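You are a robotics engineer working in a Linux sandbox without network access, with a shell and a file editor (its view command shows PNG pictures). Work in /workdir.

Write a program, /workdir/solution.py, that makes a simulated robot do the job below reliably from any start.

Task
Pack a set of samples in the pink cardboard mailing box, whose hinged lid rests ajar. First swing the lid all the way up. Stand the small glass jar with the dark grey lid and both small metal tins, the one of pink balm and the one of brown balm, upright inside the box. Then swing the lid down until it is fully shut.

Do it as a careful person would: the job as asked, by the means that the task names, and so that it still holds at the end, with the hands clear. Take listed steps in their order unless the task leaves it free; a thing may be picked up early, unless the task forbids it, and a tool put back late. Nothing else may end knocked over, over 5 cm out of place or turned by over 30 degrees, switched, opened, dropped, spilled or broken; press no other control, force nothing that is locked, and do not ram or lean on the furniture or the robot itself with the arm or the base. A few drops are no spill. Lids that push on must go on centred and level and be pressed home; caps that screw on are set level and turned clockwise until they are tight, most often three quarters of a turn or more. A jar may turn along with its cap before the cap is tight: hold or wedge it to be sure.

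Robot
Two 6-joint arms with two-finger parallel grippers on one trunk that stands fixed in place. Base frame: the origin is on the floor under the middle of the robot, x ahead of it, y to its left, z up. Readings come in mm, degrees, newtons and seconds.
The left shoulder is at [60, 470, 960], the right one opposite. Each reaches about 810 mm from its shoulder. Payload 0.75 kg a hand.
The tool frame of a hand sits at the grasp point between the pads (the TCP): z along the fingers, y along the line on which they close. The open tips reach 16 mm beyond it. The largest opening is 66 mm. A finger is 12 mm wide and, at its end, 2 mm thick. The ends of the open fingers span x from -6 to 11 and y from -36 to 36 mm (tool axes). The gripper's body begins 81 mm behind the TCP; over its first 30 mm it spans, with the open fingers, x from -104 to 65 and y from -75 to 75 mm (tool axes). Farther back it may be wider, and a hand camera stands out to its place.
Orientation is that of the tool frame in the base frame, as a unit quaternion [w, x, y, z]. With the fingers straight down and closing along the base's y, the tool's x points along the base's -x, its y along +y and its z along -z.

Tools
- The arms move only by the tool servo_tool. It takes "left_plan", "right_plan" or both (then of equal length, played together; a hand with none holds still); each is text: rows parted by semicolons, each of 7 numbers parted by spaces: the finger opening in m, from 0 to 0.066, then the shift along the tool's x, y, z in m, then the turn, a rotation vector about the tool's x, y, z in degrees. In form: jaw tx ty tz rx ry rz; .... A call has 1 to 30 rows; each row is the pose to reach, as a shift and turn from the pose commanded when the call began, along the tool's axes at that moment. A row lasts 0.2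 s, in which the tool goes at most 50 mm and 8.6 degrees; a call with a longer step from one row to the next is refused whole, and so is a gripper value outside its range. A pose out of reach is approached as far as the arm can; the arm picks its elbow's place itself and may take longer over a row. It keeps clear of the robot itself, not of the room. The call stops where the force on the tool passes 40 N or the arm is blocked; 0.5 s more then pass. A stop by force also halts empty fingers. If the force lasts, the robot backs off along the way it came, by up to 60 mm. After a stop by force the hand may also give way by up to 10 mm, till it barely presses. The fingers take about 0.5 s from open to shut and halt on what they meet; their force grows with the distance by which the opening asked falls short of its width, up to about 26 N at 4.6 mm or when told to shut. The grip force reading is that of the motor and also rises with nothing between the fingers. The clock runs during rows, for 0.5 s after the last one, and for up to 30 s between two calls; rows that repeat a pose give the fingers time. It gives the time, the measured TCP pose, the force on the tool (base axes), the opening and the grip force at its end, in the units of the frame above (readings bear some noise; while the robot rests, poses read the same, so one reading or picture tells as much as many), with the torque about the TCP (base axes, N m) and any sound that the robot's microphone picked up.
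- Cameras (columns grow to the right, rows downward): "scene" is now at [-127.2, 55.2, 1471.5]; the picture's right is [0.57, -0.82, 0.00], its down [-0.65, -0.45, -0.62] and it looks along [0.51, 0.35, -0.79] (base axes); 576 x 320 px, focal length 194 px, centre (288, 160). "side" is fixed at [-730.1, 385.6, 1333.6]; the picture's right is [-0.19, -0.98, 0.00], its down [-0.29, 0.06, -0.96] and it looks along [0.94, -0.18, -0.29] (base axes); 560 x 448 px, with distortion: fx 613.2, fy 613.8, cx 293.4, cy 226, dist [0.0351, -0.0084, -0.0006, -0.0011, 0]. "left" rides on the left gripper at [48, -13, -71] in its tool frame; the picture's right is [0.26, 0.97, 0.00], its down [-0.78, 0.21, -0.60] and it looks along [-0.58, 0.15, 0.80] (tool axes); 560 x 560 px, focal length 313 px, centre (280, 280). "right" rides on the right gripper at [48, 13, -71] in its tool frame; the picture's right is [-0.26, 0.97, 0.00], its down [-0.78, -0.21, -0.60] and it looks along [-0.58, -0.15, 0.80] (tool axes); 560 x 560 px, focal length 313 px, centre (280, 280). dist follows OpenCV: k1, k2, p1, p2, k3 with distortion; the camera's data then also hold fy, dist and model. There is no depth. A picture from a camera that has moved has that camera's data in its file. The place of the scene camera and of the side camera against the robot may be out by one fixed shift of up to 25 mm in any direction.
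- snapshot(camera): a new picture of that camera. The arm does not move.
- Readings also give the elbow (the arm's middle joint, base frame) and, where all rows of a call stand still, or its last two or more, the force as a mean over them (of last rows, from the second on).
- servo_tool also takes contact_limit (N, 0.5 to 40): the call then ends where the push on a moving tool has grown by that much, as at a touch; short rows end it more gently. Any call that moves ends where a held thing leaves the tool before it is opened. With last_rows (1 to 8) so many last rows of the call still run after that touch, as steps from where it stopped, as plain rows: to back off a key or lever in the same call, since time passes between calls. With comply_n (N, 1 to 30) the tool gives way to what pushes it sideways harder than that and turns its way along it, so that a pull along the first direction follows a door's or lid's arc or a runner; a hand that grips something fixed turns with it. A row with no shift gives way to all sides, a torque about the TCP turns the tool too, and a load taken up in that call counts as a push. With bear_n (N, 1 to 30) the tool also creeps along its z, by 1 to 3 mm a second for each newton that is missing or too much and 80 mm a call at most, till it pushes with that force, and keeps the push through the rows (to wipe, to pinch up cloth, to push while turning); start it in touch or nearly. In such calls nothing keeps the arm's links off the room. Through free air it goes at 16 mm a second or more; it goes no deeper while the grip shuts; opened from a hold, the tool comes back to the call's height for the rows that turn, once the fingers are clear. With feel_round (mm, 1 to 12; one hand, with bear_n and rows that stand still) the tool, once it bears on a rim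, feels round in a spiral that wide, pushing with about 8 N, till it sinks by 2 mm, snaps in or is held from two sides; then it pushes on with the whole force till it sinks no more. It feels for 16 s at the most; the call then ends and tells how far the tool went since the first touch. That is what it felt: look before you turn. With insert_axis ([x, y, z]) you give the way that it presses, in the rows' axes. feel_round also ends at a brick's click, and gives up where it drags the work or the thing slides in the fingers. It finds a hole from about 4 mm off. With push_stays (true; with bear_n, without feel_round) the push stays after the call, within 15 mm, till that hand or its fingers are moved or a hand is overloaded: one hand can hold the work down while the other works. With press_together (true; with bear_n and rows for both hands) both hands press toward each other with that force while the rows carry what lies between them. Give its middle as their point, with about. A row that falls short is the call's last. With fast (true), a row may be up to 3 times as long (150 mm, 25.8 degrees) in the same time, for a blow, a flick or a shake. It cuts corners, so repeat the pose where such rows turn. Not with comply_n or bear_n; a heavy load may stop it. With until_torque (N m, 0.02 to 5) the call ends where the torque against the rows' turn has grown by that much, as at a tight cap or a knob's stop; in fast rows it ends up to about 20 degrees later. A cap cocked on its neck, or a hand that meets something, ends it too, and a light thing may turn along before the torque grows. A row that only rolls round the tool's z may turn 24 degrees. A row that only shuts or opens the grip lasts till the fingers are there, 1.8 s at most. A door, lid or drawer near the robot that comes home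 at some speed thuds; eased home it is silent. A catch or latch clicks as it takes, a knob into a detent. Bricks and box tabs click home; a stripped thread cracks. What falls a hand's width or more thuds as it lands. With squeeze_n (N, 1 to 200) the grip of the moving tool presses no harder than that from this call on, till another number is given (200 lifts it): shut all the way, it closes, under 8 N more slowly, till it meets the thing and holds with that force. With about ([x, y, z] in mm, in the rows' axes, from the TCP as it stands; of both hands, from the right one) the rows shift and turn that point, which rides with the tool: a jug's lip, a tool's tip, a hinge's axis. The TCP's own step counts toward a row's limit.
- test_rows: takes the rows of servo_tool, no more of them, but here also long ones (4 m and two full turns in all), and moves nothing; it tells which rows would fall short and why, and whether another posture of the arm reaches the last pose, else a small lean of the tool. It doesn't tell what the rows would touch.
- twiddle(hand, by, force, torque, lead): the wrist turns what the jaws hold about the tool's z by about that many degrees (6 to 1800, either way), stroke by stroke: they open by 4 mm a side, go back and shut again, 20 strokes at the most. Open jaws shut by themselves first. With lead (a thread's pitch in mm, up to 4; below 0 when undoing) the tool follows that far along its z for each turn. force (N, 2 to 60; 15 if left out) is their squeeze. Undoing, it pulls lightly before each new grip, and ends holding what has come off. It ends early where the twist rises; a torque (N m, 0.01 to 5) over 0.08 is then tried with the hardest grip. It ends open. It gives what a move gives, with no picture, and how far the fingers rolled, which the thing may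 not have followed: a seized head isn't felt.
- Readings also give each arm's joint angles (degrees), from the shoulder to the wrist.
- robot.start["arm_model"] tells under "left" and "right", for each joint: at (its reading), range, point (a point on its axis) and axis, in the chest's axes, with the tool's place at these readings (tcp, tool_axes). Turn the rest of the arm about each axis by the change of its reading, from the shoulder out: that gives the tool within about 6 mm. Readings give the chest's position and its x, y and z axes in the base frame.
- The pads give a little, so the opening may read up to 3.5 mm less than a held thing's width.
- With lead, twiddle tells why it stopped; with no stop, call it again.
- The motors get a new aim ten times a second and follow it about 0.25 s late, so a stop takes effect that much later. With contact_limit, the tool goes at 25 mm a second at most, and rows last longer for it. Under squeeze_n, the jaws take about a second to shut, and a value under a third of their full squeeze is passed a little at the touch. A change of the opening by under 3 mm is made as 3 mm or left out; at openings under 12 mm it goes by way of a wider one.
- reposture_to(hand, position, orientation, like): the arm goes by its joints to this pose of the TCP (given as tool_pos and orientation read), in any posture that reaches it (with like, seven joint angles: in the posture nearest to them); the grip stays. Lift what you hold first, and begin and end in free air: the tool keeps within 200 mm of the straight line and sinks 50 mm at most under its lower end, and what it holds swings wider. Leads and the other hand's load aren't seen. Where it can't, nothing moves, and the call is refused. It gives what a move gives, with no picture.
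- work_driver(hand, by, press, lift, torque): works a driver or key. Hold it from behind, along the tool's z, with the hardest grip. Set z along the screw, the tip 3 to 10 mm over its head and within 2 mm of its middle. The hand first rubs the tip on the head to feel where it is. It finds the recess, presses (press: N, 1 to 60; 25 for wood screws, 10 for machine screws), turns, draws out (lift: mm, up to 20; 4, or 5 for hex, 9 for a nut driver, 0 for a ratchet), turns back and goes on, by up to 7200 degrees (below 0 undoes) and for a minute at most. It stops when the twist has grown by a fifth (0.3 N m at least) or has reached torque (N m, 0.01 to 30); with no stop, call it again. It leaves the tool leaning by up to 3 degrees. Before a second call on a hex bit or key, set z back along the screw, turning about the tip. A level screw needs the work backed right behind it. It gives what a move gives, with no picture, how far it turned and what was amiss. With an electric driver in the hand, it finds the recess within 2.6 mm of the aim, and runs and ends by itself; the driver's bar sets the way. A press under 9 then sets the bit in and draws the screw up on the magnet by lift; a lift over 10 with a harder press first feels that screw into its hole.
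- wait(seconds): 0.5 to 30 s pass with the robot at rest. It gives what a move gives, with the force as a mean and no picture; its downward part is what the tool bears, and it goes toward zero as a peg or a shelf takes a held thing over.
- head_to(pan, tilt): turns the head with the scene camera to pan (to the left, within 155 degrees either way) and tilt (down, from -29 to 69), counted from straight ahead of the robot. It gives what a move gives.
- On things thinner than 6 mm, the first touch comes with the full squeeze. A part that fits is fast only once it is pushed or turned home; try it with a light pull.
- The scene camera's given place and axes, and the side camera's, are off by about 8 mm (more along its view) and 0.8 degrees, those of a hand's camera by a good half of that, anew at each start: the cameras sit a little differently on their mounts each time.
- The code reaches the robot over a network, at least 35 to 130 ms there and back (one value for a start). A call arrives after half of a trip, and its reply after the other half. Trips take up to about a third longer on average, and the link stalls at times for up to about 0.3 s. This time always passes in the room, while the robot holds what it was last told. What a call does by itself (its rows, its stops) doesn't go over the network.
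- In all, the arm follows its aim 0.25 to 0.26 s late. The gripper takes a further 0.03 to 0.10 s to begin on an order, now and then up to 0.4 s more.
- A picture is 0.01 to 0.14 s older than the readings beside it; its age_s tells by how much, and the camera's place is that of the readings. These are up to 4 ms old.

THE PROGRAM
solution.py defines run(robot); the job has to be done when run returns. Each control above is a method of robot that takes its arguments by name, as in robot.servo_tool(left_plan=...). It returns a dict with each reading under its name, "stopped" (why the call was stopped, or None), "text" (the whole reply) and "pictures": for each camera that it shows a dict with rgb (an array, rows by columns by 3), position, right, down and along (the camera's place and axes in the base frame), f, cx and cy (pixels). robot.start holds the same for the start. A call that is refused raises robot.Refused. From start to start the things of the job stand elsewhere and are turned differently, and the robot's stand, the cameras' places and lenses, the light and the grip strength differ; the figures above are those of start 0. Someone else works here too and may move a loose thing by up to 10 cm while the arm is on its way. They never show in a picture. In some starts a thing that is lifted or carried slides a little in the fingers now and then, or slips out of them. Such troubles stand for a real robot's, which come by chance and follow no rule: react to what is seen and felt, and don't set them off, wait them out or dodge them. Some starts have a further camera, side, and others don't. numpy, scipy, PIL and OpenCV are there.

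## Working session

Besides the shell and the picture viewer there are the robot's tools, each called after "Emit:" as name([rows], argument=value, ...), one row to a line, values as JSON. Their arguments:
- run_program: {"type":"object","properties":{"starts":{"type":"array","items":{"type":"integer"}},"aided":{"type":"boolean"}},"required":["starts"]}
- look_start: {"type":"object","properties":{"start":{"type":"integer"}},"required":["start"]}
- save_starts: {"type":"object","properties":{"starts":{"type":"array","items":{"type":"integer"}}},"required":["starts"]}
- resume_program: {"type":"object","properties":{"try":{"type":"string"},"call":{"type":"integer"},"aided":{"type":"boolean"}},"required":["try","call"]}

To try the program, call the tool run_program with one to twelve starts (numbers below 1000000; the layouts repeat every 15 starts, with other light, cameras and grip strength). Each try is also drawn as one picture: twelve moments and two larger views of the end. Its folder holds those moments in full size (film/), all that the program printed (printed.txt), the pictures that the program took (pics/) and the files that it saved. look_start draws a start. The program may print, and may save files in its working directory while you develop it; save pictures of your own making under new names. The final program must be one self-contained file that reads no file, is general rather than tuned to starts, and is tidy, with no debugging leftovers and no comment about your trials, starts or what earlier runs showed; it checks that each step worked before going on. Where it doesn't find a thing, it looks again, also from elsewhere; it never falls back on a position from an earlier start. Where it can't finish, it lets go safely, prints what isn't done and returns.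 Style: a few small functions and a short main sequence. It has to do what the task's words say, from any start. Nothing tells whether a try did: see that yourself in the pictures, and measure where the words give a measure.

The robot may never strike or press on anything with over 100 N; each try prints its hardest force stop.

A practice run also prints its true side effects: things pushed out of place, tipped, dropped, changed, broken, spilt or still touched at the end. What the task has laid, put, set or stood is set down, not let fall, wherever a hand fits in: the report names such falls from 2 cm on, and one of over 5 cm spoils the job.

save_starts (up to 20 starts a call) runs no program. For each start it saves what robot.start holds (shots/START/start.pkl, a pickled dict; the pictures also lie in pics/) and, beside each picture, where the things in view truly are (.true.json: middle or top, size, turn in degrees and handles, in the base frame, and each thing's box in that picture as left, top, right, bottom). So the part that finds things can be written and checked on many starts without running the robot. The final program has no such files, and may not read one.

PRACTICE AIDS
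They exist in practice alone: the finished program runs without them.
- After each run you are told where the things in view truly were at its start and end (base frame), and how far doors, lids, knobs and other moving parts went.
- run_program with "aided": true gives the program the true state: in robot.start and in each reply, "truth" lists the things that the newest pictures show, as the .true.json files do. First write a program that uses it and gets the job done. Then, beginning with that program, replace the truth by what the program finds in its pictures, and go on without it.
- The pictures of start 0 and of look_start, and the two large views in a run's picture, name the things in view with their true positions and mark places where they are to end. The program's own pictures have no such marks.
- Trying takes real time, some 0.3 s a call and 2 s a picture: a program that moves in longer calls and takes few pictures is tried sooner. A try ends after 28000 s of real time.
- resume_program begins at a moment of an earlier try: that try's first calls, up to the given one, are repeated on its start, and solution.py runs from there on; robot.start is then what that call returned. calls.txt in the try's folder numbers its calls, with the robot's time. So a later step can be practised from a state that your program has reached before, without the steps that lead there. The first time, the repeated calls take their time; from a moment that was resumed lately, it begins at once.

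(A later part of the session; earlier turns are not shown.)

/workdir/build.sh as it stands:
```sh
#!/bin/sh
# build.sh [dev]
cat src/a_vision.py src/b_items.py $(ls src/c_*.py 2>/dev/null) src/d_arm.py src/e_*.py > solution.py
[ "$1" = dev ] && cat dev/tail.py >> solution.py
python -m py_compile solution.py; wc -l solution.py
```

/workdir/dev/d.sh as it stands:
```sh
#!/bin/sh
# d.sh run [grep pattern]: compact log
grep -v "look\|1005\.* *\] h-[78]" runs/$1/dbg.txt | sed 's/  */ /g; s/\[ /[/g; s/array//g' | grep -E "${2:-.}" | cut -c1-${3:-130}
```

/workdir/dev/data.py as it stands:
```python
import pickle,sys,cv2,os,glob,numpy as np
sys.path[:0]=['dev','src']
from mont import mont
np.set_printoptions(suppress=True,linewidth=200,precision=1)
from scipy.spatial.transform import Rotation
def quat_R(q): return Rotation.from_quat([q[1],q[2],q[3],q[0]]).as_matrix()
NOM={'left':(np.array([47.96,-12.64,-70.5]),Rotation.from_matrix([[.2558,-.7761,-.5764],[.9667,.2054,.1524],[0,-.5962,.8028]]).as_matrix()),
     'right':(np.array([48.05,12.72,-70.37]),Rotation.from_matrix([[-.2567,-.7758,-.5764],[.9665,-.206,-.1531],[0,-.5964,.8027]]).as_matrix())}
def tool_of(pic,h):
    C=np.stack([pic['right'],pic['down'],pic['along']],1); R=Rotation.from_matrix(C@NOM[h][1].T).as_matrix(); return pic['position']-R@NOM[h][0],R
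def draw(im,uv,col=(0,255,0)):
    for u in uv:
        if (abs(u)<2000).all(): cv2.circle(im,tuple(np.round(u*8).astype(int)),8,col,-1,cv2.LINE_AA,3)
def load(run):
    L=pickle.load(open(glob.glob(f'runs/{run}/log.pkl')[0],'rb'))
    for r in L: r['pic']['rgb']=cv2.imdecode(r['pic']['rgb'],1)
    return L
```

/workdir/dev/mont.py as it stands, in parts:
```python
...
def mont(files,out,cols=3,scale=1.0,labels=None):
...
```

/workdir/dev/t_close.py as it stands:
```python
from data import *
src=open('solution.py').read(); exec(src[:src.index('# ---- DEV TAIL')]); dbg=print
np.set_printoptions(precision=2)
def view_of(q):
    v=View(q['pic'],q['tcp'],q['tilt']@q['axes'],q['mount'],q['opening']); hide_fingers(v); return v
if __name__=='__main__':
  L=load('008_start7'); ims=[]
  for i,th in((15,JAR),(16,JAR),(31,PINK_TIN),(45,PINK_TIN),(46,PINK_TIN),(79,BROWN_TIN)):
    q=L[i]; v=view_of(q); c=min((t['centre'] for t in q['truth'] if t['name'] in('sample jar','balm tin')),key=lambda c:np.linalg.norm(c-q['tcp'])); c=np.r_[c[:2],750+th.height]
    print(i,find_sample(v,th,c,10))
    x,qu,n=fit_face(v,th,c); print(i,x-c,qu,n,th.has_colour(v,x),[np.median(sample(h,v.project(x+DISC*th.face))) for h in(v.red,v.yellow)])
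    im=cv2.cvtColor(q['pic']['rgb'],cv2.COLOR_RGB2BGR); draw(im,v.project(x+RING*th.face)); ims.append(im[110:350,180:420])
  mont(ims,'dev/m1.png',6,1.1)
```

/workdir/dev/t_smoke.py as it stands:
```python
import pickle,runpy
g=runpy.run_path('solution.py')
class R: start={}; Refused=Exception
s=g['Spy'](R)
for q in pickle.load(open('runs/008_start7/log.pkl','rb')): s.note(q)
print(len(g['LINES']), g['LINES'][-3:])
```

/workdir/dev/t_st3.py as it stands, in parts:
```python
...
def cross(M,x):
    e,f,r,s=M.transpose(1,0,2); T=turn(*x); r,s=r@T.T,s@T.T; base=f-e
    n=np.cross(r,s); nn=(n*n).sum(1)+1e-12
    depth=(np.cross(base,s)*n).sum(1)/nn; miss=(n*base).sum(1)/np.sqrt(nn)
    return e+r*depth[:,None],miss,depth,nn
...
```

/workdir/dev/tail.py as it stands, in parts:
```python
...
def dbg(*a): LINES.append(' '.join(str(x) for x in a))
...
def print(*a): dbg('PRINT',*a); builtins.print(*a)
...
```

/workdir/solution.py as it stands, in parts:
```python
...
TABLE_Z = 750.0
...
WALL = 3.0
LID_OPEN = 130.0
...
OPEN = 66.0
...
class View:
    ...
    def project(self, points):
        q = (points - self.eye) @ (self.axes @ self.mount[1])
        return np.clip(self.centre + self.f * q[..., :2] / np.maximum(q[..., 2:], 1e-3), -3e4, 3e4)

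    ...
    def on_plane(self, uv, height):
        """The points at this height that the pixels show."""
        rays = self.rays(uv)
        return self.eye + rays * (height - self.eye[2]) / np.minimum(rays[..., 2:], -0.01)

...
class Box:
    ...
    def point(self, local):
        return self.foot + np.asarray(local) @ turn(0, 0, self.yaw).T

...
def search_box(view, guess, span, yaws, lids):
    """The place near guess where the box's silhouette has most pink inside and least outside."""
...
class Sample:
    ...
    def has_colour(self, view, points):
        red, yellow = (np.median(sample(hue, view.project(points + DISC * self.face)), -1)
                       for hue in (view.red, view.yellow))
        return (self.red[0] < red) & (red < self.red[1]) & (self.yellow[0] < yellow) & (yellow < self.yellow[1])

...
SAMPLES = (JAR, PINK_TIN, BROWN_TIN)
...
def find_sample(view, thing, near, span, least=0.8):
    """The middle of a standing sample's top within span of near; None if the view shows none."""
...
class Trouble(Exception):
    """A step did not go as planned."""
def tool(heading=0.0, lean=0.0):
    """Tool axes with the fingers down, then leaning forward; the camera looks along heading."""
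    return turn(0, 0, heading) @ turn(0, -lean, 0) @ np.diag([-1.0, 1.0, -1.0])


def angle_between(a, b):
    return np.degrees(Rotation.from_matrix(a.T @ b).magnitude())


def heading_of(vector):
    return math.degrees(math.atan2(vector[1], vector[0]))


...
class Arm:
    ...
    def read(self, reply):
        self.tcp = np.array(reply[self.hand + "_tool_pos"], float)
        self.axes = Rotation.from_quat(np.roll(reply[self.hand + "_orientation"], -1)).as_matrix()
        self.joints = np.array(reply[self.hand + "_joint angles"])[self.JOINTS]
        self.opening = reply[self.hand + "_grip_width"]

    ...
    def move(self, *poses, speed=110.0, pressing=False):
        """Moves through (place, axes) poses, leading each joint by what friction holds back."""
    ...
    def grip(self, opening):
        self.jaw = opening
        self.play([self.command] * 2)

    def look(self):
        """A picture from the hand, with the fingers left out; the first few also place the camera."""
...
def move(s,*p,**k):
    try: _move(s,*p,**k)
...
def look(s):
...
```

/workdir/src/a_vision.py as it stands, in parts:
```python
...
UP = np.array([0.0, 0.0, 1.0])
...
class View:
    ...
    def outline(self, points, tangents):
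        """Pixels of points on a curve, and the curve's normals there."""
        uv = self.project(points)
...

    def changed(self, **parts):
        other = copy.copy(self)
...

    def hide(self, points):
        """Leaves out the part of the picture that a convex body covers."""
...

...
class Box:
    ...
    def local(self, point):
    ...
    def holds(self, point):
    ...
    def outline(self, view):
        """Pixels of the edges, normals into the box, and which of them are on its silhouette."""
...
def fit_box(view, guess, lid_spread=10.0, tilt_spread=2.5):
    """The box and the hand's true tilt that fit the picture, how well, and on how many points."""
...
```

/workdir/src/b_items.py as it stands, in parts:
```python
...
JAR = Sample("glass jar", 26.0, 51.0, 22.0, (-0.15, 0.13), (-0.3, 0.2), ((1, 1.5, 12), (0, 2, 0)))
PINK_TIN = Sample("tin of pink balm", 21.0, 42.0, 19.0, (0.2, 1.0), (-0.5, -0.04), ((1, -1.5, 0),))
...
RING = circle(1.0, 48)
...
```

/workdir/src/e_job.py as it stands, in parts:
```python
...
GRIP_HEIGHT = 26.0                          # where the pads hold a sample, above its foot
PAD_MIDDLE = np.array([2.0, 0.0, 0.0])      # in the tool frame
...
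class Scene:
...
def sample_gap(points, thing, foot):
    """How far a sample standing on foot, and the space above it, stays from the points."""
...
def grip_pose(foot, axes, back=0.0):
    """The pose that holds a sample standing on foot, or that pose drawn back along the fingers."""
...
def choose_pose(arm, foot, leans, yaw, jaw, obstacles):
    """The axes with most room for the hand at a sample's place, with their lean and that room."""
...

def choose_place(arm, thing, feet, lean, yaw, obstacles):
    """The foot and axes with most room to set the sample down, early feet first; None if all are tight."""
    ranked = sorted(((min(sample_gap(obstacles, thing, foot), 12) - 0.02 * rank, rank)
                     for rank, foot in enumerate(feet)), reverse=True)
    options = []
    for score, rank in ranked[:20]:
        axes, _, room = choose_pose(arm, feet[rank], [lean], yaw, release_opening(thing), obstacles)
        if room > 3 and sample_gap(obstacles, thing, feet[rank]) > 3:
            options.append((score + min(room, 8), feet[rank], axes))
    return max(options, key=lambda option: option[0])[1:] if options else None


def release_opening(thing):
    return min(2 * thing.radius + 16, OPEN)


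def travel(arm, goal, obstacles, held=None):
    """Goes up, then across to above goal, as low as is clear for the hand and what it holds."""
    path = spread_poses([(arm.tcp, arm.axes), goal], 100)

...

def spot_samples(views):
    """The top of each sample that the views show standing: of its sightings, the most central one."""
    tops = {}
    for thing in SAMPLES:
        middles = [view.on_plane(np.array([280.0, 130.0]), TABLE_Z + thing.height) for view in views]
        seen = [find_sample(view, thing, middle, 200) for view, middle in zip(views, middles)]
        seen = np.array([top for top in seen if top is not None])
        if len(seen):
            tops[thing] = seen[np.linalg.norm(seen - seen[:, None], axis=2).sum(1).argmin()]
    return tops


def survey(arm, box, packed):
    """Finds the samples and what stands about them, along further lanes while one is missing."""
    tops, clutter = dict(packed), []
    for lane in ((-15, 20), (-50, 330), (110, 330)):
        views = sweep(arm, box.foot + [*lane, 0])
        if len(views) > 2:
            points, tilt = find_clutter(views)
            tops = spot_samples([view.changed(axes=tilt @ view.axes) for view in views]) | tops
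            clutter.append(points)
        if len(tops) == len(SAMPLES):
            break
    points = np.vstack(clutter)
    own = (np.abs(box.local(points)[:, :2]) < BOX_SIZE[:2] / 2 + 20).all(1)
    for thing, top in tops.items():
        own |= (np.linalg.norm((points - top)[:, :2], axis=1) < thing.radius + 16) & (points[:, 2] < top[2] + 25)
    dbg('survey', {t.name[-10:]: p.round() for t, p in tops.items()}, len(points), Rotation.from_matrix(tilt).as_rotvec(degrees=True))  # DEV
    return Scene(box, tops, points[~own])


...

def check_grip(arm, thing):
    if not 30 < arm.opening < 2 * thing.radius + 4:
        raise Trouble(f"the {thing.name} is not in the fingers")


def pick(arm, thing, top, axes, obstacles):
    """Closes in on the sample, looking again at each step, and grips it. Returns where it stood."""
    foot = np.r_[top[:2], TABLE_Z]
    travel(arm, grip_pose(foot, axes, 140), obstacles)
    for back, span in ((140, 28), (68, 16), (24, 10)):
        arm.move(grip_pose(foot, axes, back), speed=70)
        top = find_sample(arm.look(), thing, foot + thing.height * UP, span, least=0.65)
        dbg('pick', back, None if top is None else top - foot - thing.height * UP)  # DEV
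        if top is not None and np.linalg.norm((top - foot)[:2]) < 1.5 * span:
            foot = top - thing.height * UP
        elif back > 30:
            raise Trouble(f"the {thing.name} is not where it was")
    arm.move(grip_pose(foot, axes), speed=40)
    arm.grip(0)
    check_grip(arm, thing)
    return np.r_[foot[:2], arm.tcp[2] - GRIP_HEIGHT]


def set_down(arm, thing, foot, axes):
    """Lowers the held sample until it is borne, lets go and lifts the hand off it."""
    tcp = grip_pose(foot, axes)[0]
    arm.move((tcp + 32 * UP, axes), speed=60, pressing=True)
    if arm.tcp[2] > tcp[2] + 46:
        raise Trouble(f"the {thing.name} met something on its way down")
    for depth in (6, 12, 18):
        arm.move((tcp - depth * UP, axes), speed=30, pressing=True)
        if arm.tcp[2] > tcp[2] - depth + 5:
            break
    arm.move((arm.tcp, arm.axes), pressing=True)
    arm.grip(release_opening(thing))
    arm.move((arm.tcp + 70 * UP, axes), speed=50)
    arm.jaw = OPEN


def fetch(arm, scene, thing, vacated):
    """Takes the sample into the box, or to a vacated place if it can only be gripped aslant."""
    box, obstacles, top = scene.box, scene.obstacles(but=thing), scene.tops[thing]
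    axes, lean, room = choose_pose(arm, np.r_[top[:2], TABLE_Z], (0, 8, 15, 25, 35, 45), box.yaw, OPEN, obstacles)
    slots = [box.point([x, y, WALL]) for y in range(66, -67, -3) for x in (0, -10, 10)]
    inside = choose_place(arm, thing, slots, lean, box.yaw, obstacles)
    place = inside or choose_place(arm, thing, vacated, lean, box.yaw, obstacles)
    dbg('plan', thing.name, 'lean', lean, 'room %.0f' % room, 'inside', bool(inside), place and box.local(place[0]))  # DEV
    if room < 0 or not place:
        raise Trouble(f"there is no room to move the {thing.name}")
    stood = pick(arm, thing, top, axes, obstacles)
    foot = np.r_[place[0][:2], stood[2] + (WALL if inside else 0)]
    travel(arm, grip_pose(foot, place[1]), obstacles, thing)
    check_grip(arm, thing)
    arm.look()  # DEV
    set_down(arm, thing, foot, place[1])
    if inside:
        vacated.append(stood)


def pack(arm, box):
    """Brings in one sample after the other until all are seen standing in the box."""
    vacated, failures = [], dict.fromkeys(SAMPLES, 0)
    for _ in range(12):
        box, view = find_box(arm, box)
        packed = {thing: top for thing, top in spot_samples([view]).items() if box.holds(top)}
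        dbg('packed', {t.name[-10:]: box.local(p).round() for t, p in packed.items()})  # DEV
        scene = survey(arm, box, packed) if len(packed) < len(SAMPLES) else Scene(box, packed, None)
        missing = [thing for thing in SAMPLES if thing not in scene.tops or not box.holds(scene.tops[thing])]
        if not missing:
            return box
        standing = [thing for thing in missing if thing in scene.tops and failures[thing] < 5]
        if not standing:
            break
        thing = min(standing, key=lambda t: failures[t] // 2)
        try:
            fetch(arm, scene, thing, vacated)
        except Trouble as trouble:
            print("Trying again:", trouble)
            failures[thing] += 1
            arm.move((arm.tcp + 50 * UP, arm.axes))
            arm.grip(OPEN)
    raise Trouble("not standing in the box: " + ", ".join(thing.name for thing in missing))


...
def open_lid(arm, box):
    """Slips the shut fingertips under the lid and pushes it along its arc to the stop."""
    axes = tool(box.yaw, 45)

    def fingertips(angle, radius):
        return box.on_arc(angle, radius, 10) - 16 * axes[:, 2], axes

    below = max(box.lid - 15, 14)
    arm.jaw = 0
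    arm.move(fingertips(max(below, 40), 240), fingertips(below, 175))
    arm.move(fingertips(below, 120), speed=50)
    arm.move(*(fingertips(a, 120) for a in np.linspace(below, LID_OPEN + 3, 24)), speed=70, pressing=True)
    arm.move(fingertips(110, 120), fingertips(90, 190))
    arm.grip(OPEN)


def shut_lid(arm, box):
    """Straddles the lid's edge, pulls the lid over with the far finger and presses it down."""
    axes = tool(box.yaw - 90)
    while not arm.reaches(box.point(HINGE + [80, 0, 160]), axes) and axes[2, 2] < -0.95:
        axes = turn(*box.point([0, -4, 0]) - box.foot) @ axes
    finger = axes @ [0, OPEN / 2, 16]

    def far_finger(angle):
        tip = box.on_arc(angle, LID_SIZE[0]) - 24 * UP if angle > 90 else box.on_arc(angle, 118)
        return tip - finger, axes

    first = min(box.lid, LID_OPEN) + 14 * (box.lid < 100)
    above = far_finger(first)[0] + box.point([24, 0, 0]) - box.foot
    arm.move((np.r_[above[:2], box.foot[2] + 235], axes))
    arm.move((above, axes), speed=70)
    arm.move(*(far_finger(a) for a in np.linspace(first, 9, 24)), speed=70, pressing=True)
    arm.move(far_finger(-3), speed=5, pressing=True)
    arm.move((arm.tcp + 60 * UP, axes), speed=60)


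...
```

View /workdir/dev/m1.png

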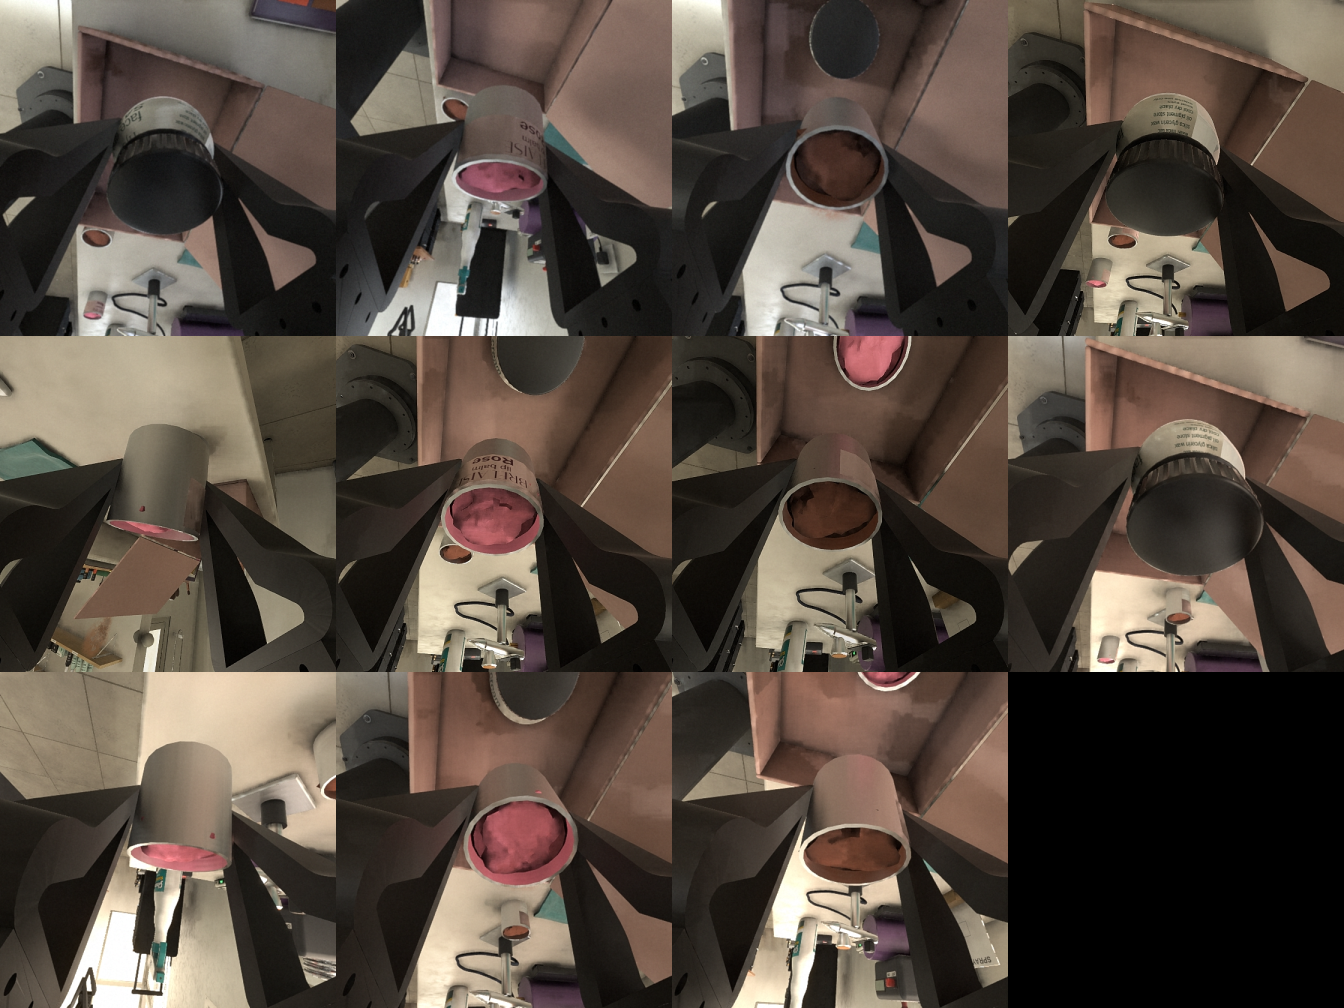

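```bash
cd /workdir && for r in 010_start0 010_start2 008_start1 008_start7; do echo $r; grep -E "^survey" runs/$r/dbg.txt | sed 's/.*} //' | tr '\n' ';'; echo; grep -E "^box" runs/$r/dbg.txt | cut -d' ' -f2-6 | head -4 | tr '\n' ';'; echo;  grep -E "TRUE pink mailer " runs/$r/dbg.txt | head -3| sed 's/.*mailer//' | tr '\n' ';'; echo; done; grep -B3 -A3 "TRUE pink mailer" runs/010_start0/dbg.txt | grep -v "TRUE [^p]" | sed 's/  */ /g' | cut -c1-100 | sed -n 2,16p
```

```text
010_start0
695 [-1.6  0.  -6.1];650 [-2.2  0.  -6. ];601 [-1.7  0.  -6.3];
[409.2 329.1 753.3] 4.3 29.5;[420.8 334.3 750. ] 3.7;[420.4 332.8 749.5] 4.1 130.6;[419.8 332.9 749.6] 4.1 130.3;
 [400. 330. 780.] -90.0 0; [412. 331. 780.] -91.0 0; [414. 331. 782.] -91.0 2;
010_start2
802 [-0.4  0.   4.4];631 [-0.4  0.   4.3];518 [-0.2  0.   4.3];710 [-0.8  0.   4.4];469 [-0.3  0.   4.5];
[438.9 328.7 746.1] -2.1 29.8;[443.6 328.8 745.8] -2.2 128.2;[443.  328.6 746. ];[441.6 329.9 746.4] -0.9 129.3;
 [450. 330. 780.] -90.0 0; [455. 329. 780.] -90.0 0; [452. 330. 780.] -89.0 0;
008_start1
737 [0.4 0.  0.3];680 [0.9 0.  0.8];1596 [1.9 0.  1.5];
[448.8 333.3 746.8] 0.6 29.5;[444.5 330.4 746.2] 1.0 131.1;[442.6 330.9 745.7] 1.0 131.9;[441.4 331.5 745.8] 1.7 131.6;
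 [450. 330. 780.] -90.0 0; [452. 330. 784.] -90.0 4; [450. 330. 780.] -90.0 0;
008_start7
789 [-0.9  0.  -1.5];682 [-0.6  0.  -1.6];743 [-0.6  0.  -1.4];1819 [-1.6  0.  -2. ];1737 [-1.8  0.  -2.3];
[400.6 331.3 752.8] 0.2 29.4;[397.9 330.1 749.6] 1.0 130.0;[397.  330.3 749.3] 1.0;[396.9 330.3 749.6] 0.8 130.7;
 [400. 330. 780.] -90.0 0; [402. 330. 783.] -90.0 3; [400. 330. 780.] -90.0 0;
 #1 r to [ 280.1 -470. 1089.9] h0 err [-2.8 -3.4 3.2] 1.6 w 66.0 lid 29.3
--
 #5 look 1
box [409.2 329.1 753.3] 4.3 29.5 q0.94 n106 [2.4 1.7 0. ] ['-1:0.68:1851', '29:0.94:2035', '30:0.94:
 #6 l to [293. 330.3 870.3] h4 err [ 0.1 -0. -0.7] 0.4 w 0.0 lid 29.3
 TRUE pink mailer [412. 331. 780.] -91.0 0
 #7 l to [346.1 334.3 856.6] h4 err [ 0.8 -0.7 2.1] 0.8 w 0.0 lid 29.9
 TRUE pink mailer [414. 331. 782.] -91.0 2
 #8 l to [543.6 349.3 914.4] h4 err [-1.1 2.5 -3.6] 0.5 w 0.0 lid 130.0
 TRUE pink mailer [413. 331. 780.] -91.0 0
 #9 l to [ 462. 343.1 1016.6] h4 err [-1.2 -1. -2. ] 0.8 w 0.0 lid 130.0
 #11 l to [ 389.1 462.9 1005. ] h-76 err [-0.4 5.9 -4. ] 1.5 w 66.0 lid 130.0
 #12 look 2
--
 #94 l to [429.9 303.7 783.1] h-86 err [ 0.1 -0.2 0.2] 0.2 w 41.0 lid 130.0
```

```bash
cd /workdir && cat > dev/t_held.py <<'E'
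from t_close import *
import re
np.set_printoptions(precision=1)
ims=[]
def boxes(run):
    out={}; cur=None
    for l in open(f'runs/{run}/dbg.txt'):
        if l.startswith('box'):
            v=[float(x) for x in re.findall(r'-?\d+\.?\d*',l)[:5]]; cur=Box(np.array(v[:3]),v[3],v[4])
        m=re.search(r'look (\d+)',l)
        if m: out[int(m[1])]=cur
    return out
for run in sys.argv[1:]:
    L=load(run); B=boxes(run)
    for i,q in enumerate(L):
        if 30<q['opening']<56 and B[i].holds(q['tcp']):
            v=view_of(q); th=JAR if q['opening']>45 else PINK_TIN
            foot=q['tcp']+q['axes']@PAD_MIDDLE-GRIP_HEIGHT*UP
            v.hide(np.vstack([foot+RING*(th.radius+2)+h*UP for h in(-3,th.height+3)]))
            b,tilt,qu,n=fit_box(v,B[i],1,1.0)
            T=q['truth']; tb=[t for t in T if t['name']=='pink mailer'][0]; tb=Box(np.array(tb['centre'])-30*UP,tb['yaw']+90,130)
            it=max((t for t in T if t['name'] in('sample jar','balm tin')),key=lambda t:t['centre'][2]); tl=tb.local(np.array(it['centre'])-(24 if th is JAR else 21)*UP)
            print(run,i,'true',tl,'old err',B[i].local(foot)-tl,'new err',b.local(foot)-tl,'yaw %.1f q%.2f n%d'%(b.yaw-B[i].yaw,qu,n),Rotation.from_matrix(tilt).as_rotvec(degrees=True)[:2])
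            im=cv2.cvtColor(q['pic']['rgb'],cv2.COLOR_RGB2BGR); im[v.clear<.5]//=2
            uv,_,sh=b.outline(v.changed(axes=tilt@v.axes)); draw(im,uv[sh]); ims.append(im)
mont(ims,'dev/m1.png',4,0.6)
E
python dev/t_held.py 010_start0 010_start2 008_start7 008_start1
```

```text
010_start0 17 true [  1.1  52.  100. ] old err [-3.8  0.7 -1.4] new err [ 1.2  2.  -2.1] yaw -0.0 q0.97 n68 [ 0.  -1.3]
010_start0 32 true [  5.4 -23.9 158. ] old err [-6.6 -1.1  5.7] new err [-8.2  8.6 12.4] yaw -0.4 q0.52 n27 [ 0.2 -0.2]
010_start0 47 true [ 9.9  6.2 93. ] old err [-10.4  -5.1  -0.7] new err [-17.9  -1.   -1.5] yaw -4.1 q0.20 n20 [0.  0.1]
010_start2 16 true [-10.  48.  84.] old err [9.6 5.3 4.1] new err [0.6 1.3 1.9] yaw -0.5 q0.98 n51 [-0.4  0.3]
010_start2 56 true [-13.2 -12.8  82. ] old err [12.7  7.   3.8] new err [2.  7.  4.2] yaw -0.9 q1.00 n10 [0. 0.]
010_start2 70 true [-14.2 -69.8  82. ] old err [13.8  5.1  4.5] new err [17.6  5.1  4.3] yaw -0.2 q0.09 n11 [-0. -0.]
008_start7 17 true [-3. 53. 86.] old err [ 3.8  0.5 -0.7] new err [ 0.3  0.2 -3.6] yaw -0.3 q0.97 n62 [-0.4 -1.8]
008_start7 47 true [ 1. -9. 87.] old err [1.1 0.7 0.8] new err [ 3.4 -5.4  0.9] yaw -1.1 q1.00 n11 [ 0. -0.]
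008_start7 80 true [ -2. -65.  94.] old err [2.9 1.2 0.5] new err [4.5 2.6 0.3] yaw 0.4 q0.92 n12 [ 0. -0.]
008_start1 16 true [-8. 51. 85.] old err [9.  2.2 4. ] new err [1.5 1.6 1.1] yaw -1.1 q0.94 n50 [0.2 0.3]
008_start1 30 true [-6.1 -6.9 83. ] old err [7.1 1.5 3.4] new err [2.1 1.5 3.6] yaw -2.0 q1.00 n10 [0. 0.]
008_start1 62 true [ -0.1 -65.   85. ] old err [3.1 1.2 0.7] new err [0.4 2.  0.8] yaw -0.5 q1.00 n12 [ 0. -0.]
```

View /workdir/dev/m1.png

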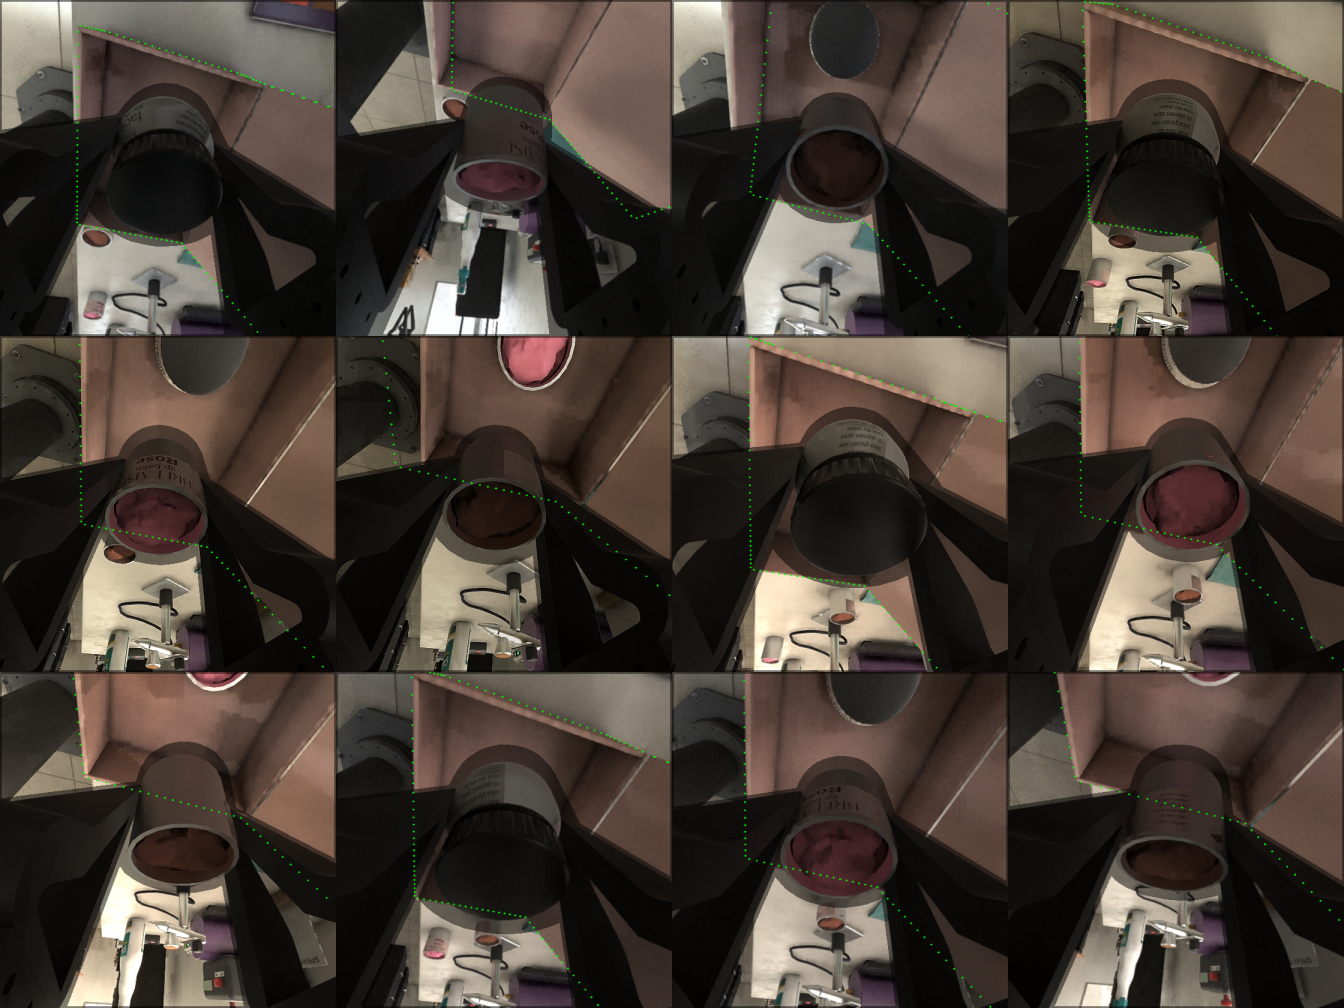

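```bash
cd /workdir && python - <<'E'
p='src/e_job.py'; s=open(p).read()
def rep(a,b,new):
    global s
    i=s.index(a); j=s.index(b,i); s=s[:i]+new+s[j:]
rep("def choose_place(","def release_opening",'''def choose_place(arm, thing, feet, lean, yaw, obstacles):
    """The first of the feet with room to set the sample down, and the hand's axes; None if all are tight."""
    for margin in (7, 2):
        for foot in feet:
            if sample_gap(obstacles, thing, foot) > margin:
                axes, _, room = choose_pose(arm, foot, [lean], yaw, release_opening(thing), obstacles)
                if room > margin / 2:
                    return foot, axes
    return None


def slots(box, thing):
    """Places along the middle of the box's floor, first those that leave room for the other samples."""
    best = (56,) if thing == JAR else (-4, -61)
    row = sorted(range(66, -67, -1), key=lambda y: min(abs(y - b) for b in best))
    return [box.point([x, y, WALL]) for x in (0, -12, 12) for y in row[:9] + row[9::3]]


''')
rep("def spot_samples(","def survey(",'''def spot_samples(views, floor):
    """The top of each sample that the views show standing: of its sightings, the most central one."""
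    tops = {}
    for thing in SAMPLES:
        seen = []
        for view in views:
            top = find_sample(view, thing, view.on_plane(np.array([280.0, 130.0]), floor + thing.height), 200)
            if top is not None:
                seen.append(view.on_plane(view.project(top), floor + thing.height))
        if seen:
            tops[thing] = min(seen, key=lambda top: np.linalg.norm(seen - top, axis=1).sum())
    return tops


''')
s=s.replace("for view in views]) | tops","for view in views], box.foot[2]) | tops").replace("spot_samples([view]).items()","spot_samples([view], box.foot[2] + WALL).items()")
rep("def pick(","def pack(",'''def pick(arm, thing, top, axes, obstacles):
    """Closes in on the sample, looking again at each step, and grips it. Returns where it stood."""
    top = np.r_[top[:2], TABLE_Z + thing.height]
    travel(arm, grip_pose(top - thing.height * UP, axes, 140), obstacles)
    for back, span in ((140, 28), (68, 16), (24, 10)):
        arm.move(grip_pose(top - thing.height * UP, axes, back), speed=70)
        view = arm.look()
        seen = find_sample(view, thing, top, span, least=0.65)
        dbg('pick', back, None if seen is None else seen - top)  # DEV
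        if seen is not None and np.linalg.norm((seen - top)[:2]) < 1.5 * span:
            top = seen
        elif back > 30 or not thing.has_colour(view, top):
            raise Trouble(f"the {thing.name} is not where it was")
    arm.move(grip_pose(top - thing.height * UP, axes), speed=40)
    arm.grip(0)
    check_grip(arm, thing)
    return np.r_[top[:2], arm.tcp[2] - GRIP_HEIGHT]


def set_down(arm, thing, foot, axes):
    """Lowers the held sample step by step until it is borne, lets go and lifts the hand off it."""
    tcp = grip_pose(foot, axes)[0]
    arm.move((tcp + 20 * UP, axes), speed=45, pressing=True)
    if arm.tcp[2] > tcp[2] + 30:
        raise Trouble(f"the {thing.name} met something on its way down")
    for height in range(15, -21, -5):
        before = arm.tcp[2]
        arm.move((tcp + height * UP, axes), speed=30, pressing=True)
        if arm.tcp[2] > before - 2.5:
            break
    arm.move((arm.tcp, arm.axes), pressing=True)
    arm.grip(release_opening(thing))
    arm.move((arm.tcp + 70 * UP, axes), speed=50)
    arm.jaw = OPEN


def aim_into_box(arm, thing, box, slot, axes, obstacles):
    """Carries the sample over the box's left end and measures from there where the slot truly is."""
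    lean = angle_between(axes, tool(heading_of(np.cross(axes[:, 1], UP))))
    travel(arm, grip_pose(box.point([0, 56 + 1.5 * lean, WALL]), axes), obstacles, thing)
    view = arm.look()
    held = arm.tcp + axes @ PAD_MIDDLE + RING * (thing.radius + 2)
    view.hide(np.vstack([held - 32 * UP, held + (thing.height - 23) * UP]))
    seen, _, quality, count = fit_box(view, search_box(view, box, 24, [box.yaw], [box.lid]), 1, 1)
    dbg('aim', box.local(seen.foot), '%.1f q%.2f n%d' % (seen.yaw - box.yaw, quality, count))  # DEV
    if quality < 0.7 or count < 30 or np.linalg.norm(seen.foot - box.foot) > 32:
        raise Trouble("the box is not where it was")
    return seen.point(box.local(slot))


def fetch(arm, scene, thing, vacated):
    """Takes the sample into the box, or to a vacated place if it can only be gripped aslant."""
    box, obstacles, top = scene.box, scene.obstacles(but=thing), scene.tops[thing]
    axes, lean, room = choose_pose(arm, np.r_[top[:2], TABLE_Z], (0, 8, 15, 25, 35, 45), box.yaw, OPEN, obstacles)
    inside = lean <= 15 and choose_place(arm, thing, slots(box, thing), lean, box.yaw, obstacles)
    place = inside or choose_place(arm, thing, vacated, lean, box.yaw, obstacles)
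    dbg('plan', thing.name, 'lean', lean, 'room %.0f' % room, 'inside', bool(inside), place and box.local(place[0]))  # DEV
    if room < 0 or not place:
        raise Trouble(f"there is no room to move the {thing.name}")
    stood = pick(arm, thing, top, axes, obstacles)
    try:
        if inside:
            foot = aim_into_box(arm, thing, box, *place, obstacles)
            arm.move((np.r_[grip_pose(foot, place[1])[0][:2], arm.tcp[2]], place[1]), speed=80)
        else:
            foot = np.r_[place[0][:2], stood[2]]
            travel(arm, grip_pose(foot, place[1]), obstacles, thing)
        check_grip(arm, thing)
        set_down(arm, thing, foot, place[1])
    except Trouble:
        if holds(arm, thing):
            travel(arm, grip_pose(stood, axes), obstacles, thing)
            set_down(arm, thing, stood, axes)
        raise
    if inside:
        vacated.append(stood)


''')
rep("def check_grip(","def pick(",'''def holds(arm, thing):
    return arm.jaw == 0 and 30 < arm.opening < 2 * thing.radius + 4


def check_grip(arm, thing):
    if not holds(arm, thing):
        raise Trouble(f"the {thing.name} is not in the fingers")


''')
rep("    below = max(box.lid - 15, 14)","    arm.move(fingertips(110",'''    below = max(box.lid - 20, 9)
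    arm.move(fingertips(max(below, 40), 240), fingertips(below, 200))  # DEV
    arm.look()  # DEV
    arm.jaw = 0
    arm.move(fingertips(below, 175))
    arm.look()  # DEV
    arm.move(fingertips(below, 124), speed=50)
    arm.move(*(fingertips(a, 122) for a in np.linspace(below, LID_OPEN + 3, 24)), speed=70, pressing=True)
''')
s=s.replace('''    arm.move((above, axes), speed=70)
''','''    arm.look()  # DEV
    arm.move((above, axes), speed=70)
''')
open(p,'w').write(s)
E
./build.sh dev; python dev/t_smoke.py | cut -c1-50; python -m pyflakes solution.py 2>&1 | head
```

```text
951 solution.py
34 ['      TRUE tin1 [400. 264. 774.] 54.0 0', '  
python3.13: No module named pyflakes
```

Emit:
run_program(starts=[3,4], aided=true)

```text
start 3: the program ran to its end; ended at 602 s after 466 calls; force stops 0; side effects: mailer was pushed out of place; tester palette was pushed out of place; picture: runs/011_start3/film.png
truly, at the start (base frame, mm): pink mailer lid middle [353.0, 330.0, 847.0], turned to 29.3 degrees (shut 0.0, open 130.0); sample jar middle [310.0, 110.0, 774.0], turned -90.0 degrees; pink mailer inside top [350.0, 330.0, 753.0], turned -90.0 degrees; balm tin middle [303.0, -160.0, 771.0], turned -17.0 degrees; balm tin middle [310.0, 182.0, 771.0], turned 83.0 degrees; glass cleaner spray trigger middle [380.0, -253.0, 975.0], turned to -0.0 degrees (shut 0.0, open 20.0); glass cleaner spray middle [380.0, -290.0, 885.0], turned -90.0 degrees; card reader middle [430.0, -460.0, 761.0], turned -78.0 degrees; eye shadow palette lid middle [506.0, 546.0, 805.0], turned to 105.0 degrees (shut 0.0, open 125.0); pink mailer middle [350.0, 330.0, 780.0], turned -90.0 degrees; eye shadow palette middle [450.0, 540.0, 756.0], turned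 -84.0 degrees; airbrush compressor vent valve middle [593.0, -150.0, 939.0], turned to 0.0 degrees (shut 0.0, open 90.0); card reader charger middle [680.0, -450.0, 768.0], turned -90.0 degrees; lip gloss middle [430.0, 690.0, 802.0], turned -90.0 degrees; lip gloss middle [400.0, 730.0, 802.0], turned -90.0 degrees; airbrush compressor power switch middle [546.0, -111.0, 898.0], slid to 0.0 (shut 0.0, open 18.0)
truly, at the end (base frame, mm): pink mailer lid middle [503.0, 436.0, 866.0], turned to 130.0 degrees (shut 0.0, open 130.0); sample jar middle [411.0, 533.0, 777.0], turned -110.0 degrees; pink mailer inside top [400.0, 478.0, 753.0], turned -112.0 degrees; balm tin middle [393.0, 477.0, 774.0], turned 99.0 degrees; balm tin middle [295.0, 193.0, 771.0], turned 81.0 degrees; airbrush air slider middle [454.0, 17.0, 864.0], slid to 0.0 (shut 0.0, open 18.0); airbrush middle [421.0, 25.0, 814.0], turned -120.0 degrees; airbrush compressor power switch middle [546.0, -111.0, 898.0], slid to 0.0 (shut 0.0, open 18.0); glass cleaner spray trigger middle [380.0, -253.0, 975.0], turned to -0.0 degrees (shut 0.0, open 20.0); airbrush compressor vent valve middle [593.0, -150.0, 939.0], turned to 0.0 degrees (shut 0.0, open 90.0); air hose middle [421.0, -89.0, 763.0]; airbrush holder middle [430.0, 20.0, 767.0], turned -120.0 degrees; glass cleaner spray middle [380.0, -290.0, 885.0], turned -90.0 degrees; airbrush compressor middle [620.0, -150.0, 840.0], turned -90.0 degrees; spray test board middle [648.0, 10.0, 816.0], turned -90.0 degrees; microfibre cloth middle [535.0, 167.0, 753.0], its own corners [[462.0, 246.0, 754.0], [458.0, 99.0, 753.0], [605.0, 91.0, 755.0], [609.0, 238.0, 754.0]], 100% lying open
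truly, parts that move: pink mailer lid turns from 0 (shut) to 130 (open) degrees: 29.3 at the start, 29.3 to 130 on the way, 130 at the end; glass cleaner spray trigger turns from 0 (shut) to 20 (open) degrees: -0 at the start, -0 to -0 on the way, -0 at the end; eye shadow palette lid turns from 0 (shut) to 125 (open) degrees: 105 at the start, 105 to 107 on the way, 107 at the end; airbrush compressor vent valve turns from 0 (shut) to 90 (open) degrees: 0 at the start, 0 to 0 on the way, 0 at the end; airbrush compressor power switch slides from 0 (shut) to 18 (open) mm: 0 at the start, 0 to 0 on the way, 0 at the end; bulb mirror power switch slides from 0 (shut) to 18 (open) mm: 0 at the start, 0 to 0 on the way, 0 at the end; airbrush air slider slides from 0 (shut) to 18 (open) mm: 0 at the start, 0 to 0 on the way, 0 at the end; mirror table blushers drawer slides from 0 (shut) to 330 (open) mm: 0 at the start, 0 to 0 on the way, 0 at the end
Trying again: the box is not where it was
Trying again: the box is not where it was
Trying again: the box is not where it was
Trying again: the box is not where it was
Trying again: the left arm cannot reach [355. 363. 859.]
Not done: not standing in the box: tin of brown balm

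start 4: the program crashed; ended at 42 s after 17 calls; force stops 0; side effects: none; picture: runs/011_start4/film.png
truly, at the start (base frame, mm): pink mailer lid middle [353.0, 380.0, 847.0], turned to 29.3 degrees (shut 0.0, open 130.0); sample jar middle [310.0, 160.0, 774.0], turned -90.0 degrees; pink mailer inside top [350.0, 380.0, 753.0], turned -90.0 degrees; balm tin middle [310.0, 20.0, 771.0], turned -90.0 degrees; balm tin middle [292.0, 231.0, 771.0], turned 128.0 degrees; glass cleaner spray trigger middle [380.0, -203.0, 975.0], turned to -0.0 degrees (shut 0.0, open 20.0); card reader middle [430.0, -410.0, 761.0], turned -78.0 degrees; glass cleaner spray middle [380.0, -240.0, 885.0], turned -90.0 degrees; pink mailer middle [350.0, 380.0, 780.0], turned -90.0 degrees; card reader charger middle [680.0, -400.0, 768.0], turned -90.0 degrees; eye shadow palette lid middle [506.0, 596.0, 805.0], turned to 105.0 degrees (shut 0.0, open 125.0); lid middle [310.0, 160.0, 795.0], turned -90.0 degrees; eye shadow palette middle [450.0, 590.0, 756.0], turned -84.0 degrees; airbrush compressor vent valve middle [593.0, -100.0, 939.0], turned to 0.0 degrees (shut 0.0, open 90.0); bulb mirror middle [690.0, 520.0, 985.0], turned -90.0 degrees
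truly, at the end (base frame, mm): pink mailer lid middle [353.0, 380.0, 847.0], turned to 29.3 degrees (shut 0.0, open 130.0); sample jar middle [310.0, 160.0, 774.0], turned -90.0 degrees; pink mailer inside top [350.0, 380.0, 753.0], turned -90.0 degrees; balm tin middle [310.0, 20.0, 771.0], turned -90.0 degrees; balm tin middle [292.0, 231.0, 771.0], turned 128.0 degrees; pink mailer middle [350.0, 380.0, 780.0], turned -90.0 degrees; lid middle [310.0, 160.0, 795.0], turned -90.0 degrees; glass cleaner spray trigger middle [380.0, -203.0, 975.0], turned to -0.0 degrees (shut 0.0, open 20.0); eye shadow palette middle [450.0, 590.0, 756.0], turned -84.0 degrees; glass cleaner spray middle [380.0, -240.0, 885.0], turned -90.0 degrees; eye shadow palette lid middle [506.0, 596.0, 805.0], turned to 105.0 degrees (shut 0.0, open 125.0); card reader middle [430.0, -410.0, 761.0], turned -78.0 degrees; airbrush middle [421.0, 75.0, 814.0], turned -120.0 degrees; microfibre cloth middle [535.0, 217.0, 753.0], its own corners [[462.0, 296.0, 754.0], [458.0, 149.0, 753.0], [605.0, 141.0, 755.0], [609.0, 288.0, 754.0]], 100% lying open; lip gloss middle [430.0, 740.0, 802.0], turned -90.0 degrees; airbrush air slider middle [454.0, 67.0, 864.0], slid to 0.0 (shut 0.0, open 18.0)
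truly, parts that move: pink mailer lid turns from 0 (shut) to 130 (open) degrees: 29.3 at the start, 29.3 to 29.3 on the way, 29.3 at the end; glass cleaner spray trigger turns from 0 (shut) to 20 (open) degrees: -0 at the start, -0 to -0 on the way, -0 at the end; eye shadow palette lid turns from 0 (shut) to 125 (open) degrees: 105 at the start, 105 to 105 on the way, 105 at the end; airbrush compressor vent valve turns from 0 (shut) to 90 (open) degrees: 0 at the start, 0 to 0 on the way, 0 at the end; bulb mirror power switch slides from 0 (shut) to 18 (open) mm: 0 at the start, 0 to 0 on the way, 0 at the end; airbrush air slider slides from 0 (shut) to 18 (open) mm: 0 at the start, 0 to 0 on the way, 0 at the end
Traceback (most recent call last):
  File "solution.py", line 949, in run
    try: _run(Spy(robot))
         ~~~~^^^^^^^^^^^^
  File "solution.py", line 903, in run
    box = swing_lid(arm, box, open_lid, LID_OPEN)
  File "solution.py", line 884, in swing_lid
    swing(arm, box)
    ~~~~~^^^^^^^^^^
  File "solution.py", line 852, in open_lid
    arm.move(fingertips(below, 175))
    ~~~~~~~~^^^^^^^^^^^^^^^^^^^^^^^^
  File "solution.py", line 939, in move
    try: _move(s,*p,**k)
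         ~~~~~^^^^^^^^^^
  File "solution.py", line 517, in move
    lag, commands = joints - self.inverse(*self.command, joints), [self.command]
                    ~~~~~~~^~~~~~~~~~~~~~~~~~~~~~~~~~~~~~~~~~~~~
TypeError: unsupported operand type(s) for -: 'float' and 'NoneType'
```

```bash
cd /workdir && dev/d.sh 011_start3 'TRUE (pink mailer|eye)|!!|^box|aim|plan|PRINT' 70 | head -60; echo; dev/d.sh 011_start4 '#|box|!!' 110 | tail -12
```

```text
 TRUE eye shadow palette lid [506. 546. 805.] None 0
 TRUE pink mailer [350. 330. 780.] -90.0 0
 TRUE eye shadow palette [450. 540. 756.] -84.0 0
box [342.9 328.6 748.3] -0.9 29.4 q0.98 n120 [-2.7 -3.3 0. ] ['-19:0.7
box [341.4 330.9 746.4] -0.5 129.1 q0.95 n139 [0.1 1.3 0. ] ['4:0.79:1
box [341.2 330.7 745.4] -0.4 129.1 q0.96 n142 [-0.1 0.1 0. ] ['5:0.78:
plan glass jar lean 0 room 32 inside True [-0. 56. 3.]
aim [5.3 2.6 1.8] -0.9 q0.80 n45
box [338.7 331.3 745.4] 0.3 131.0 q0.97 n138 [0.1 0.1 0. ] ['6:0.78:15
plan tin of pink balm lean 35 room 45 inside False [-26.6 -215.7 7.4]
box [337.8 331.1 745.1] 0.5 131.0 q0.96 n136 [-0. 0.2 0. ] ['5:0.76:15
plan tin of pink balm lean 0 room 30 inside True [0. -4. 3.]
aim [11.3 3.4 3.9] -1.3 q0.93 n42
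box [337.4 330.5 744.6] 0.6 131.4 q0.96 n137 [-0. 0.4 0. ] ['5:0.75:14
plan tin of brown balm lean 0 room 26 inside True [0. -61. 3.]
 TRUE pink mailer [400. 478. 780.] -112.0 0
 TRUE eye shadow palette [485. 621. 756.] -112.0 0
 TRUE eye shadow palette lid [539. 600. 804.] None 0
aim [26.7 5.2 0.1] 0.7 q0.03 n63
PRINT Trying again: the box is not where it was
box [372. 327. 730.4] 2.2 18.8 q0.15 n103 [-3. -2.7 0. ] ['19:0.15:221
box [362.2 331.2 742.1] -2.6 130.2 q0.10 n134 [-0.7 -0.3 0. ] ['30:0.1
box [366. 328.8 743.4] 1.9 130.0 q0.03 n124 [-0.5 -0.1 0. ] ['5:0.18:-
box [402.9 135.9 744.9] -25.7 30.0 q0.04 n130 [0.3 -0. 0. ] ['12:0.24:
box [391.3 472.2 747.4] -22.1 129.2 q0.95 n129 [1.4 -2. 0. ] ['22:0.25
box [390.8 477.7 747.9] -21.7 131.3 q0.86 n138 [0.9 -0.9 0. ] ['-1:0.6
plan tin of brown balm lean 0 room 59 inside True [-0. -61. 3.]
aim [5.8 19.3 -0. ] -1.3 q1.00 n12
PRINT Trying again: the box is not where it was
box [390.8 478.3 747.8] -21.7 131.4 q0.90 n145 [0.3 0.3 0. ] ['5:0.57:
plan tin of brown balm lean 0 room 85 inside True [-0. -61. 3.]
aim [5. 6.7 0.1] -1.0 q1.00 n12
PRINT Trying again: the box is not where it was
box [390.7 478.2 747.5] -21.4 131.2 q0.85 n144 [0.1 -0. 0. ] ['5:0.62:
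plan tin of brown balm lean 0 room 86 inside True [0. -61. 3.]
aim [4.8 -2.3 0. ] -1.3 q1.00 n12
PRINT Trying again: the box is not where it was
box [391.2 478.5 747.5] -21.7 130.9 q0.84 n143 [-0.1 -0.2 0. ] ['-1:0.
plan tin of brown balm lean 0 room 88 inside True [0. -61. 3.]
PRINT Trying again: the left arm cannot reach [355. 363. 859.]
box [391.5 477.8 748.2] -21.7 131.2 q0.85 n142 [-0.3 -0.1 0. ] ['6:0.6
PRINT Not done: not standing in the box: tin of brown balm

 #1 r to [280. -470. 1089.9] h0 err [-1.2 1.1 6. ] 1.5 w 66.0 lid 29.3
box [343.5 381.7 748.5] -2.2 29.5 q0.99 n103 [-1. -0.4 0. ] ['-2:0.55:1077', '29:0.99:1272', '65:0.58:1167', '
 #6 l to [200.4 397.3 854.7] h-2 err [6.5 0. 66.4] 0.9 w 66.0 lid 29.3
 #8 l to [225. 396.3 850.6] h-2 err [5.4 1.6 63.1] 0.9 w 0.0 lid 29.3
 #10 l to [275.3 394.4 842.2] h-2 err [8.7 -5. 64.4] 0.5 w 0.0 lid 29.3
 #11 l to [480.6 386.3 911. ] h-2 err [3.6 -7.2 55.3] 1.8 w 0.0 lid 29.3
 #12 l to [397.5 389.6 1011.8] h-2 err [6.2 -3.5 61.9] 0.7 w 0.0 lid 29.3
box [347.4 386.4 748.3] -2.1 27.8 q0.94 n97 [0.5 -0.5 0. ] ['-12:0.59:456', '28:0.94:477', '59:0.58:475', '91:
 #16 l to [204. 401.8 852.9] h-2 err [5.9 0.6 64.1] 1.9 w 66.0 lid 29.3
 #17 l to [228.7 400.9 849. ] h-2 err [-18.8 1.5 68. ] 1.9 w 66.0 lid 29.3
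```

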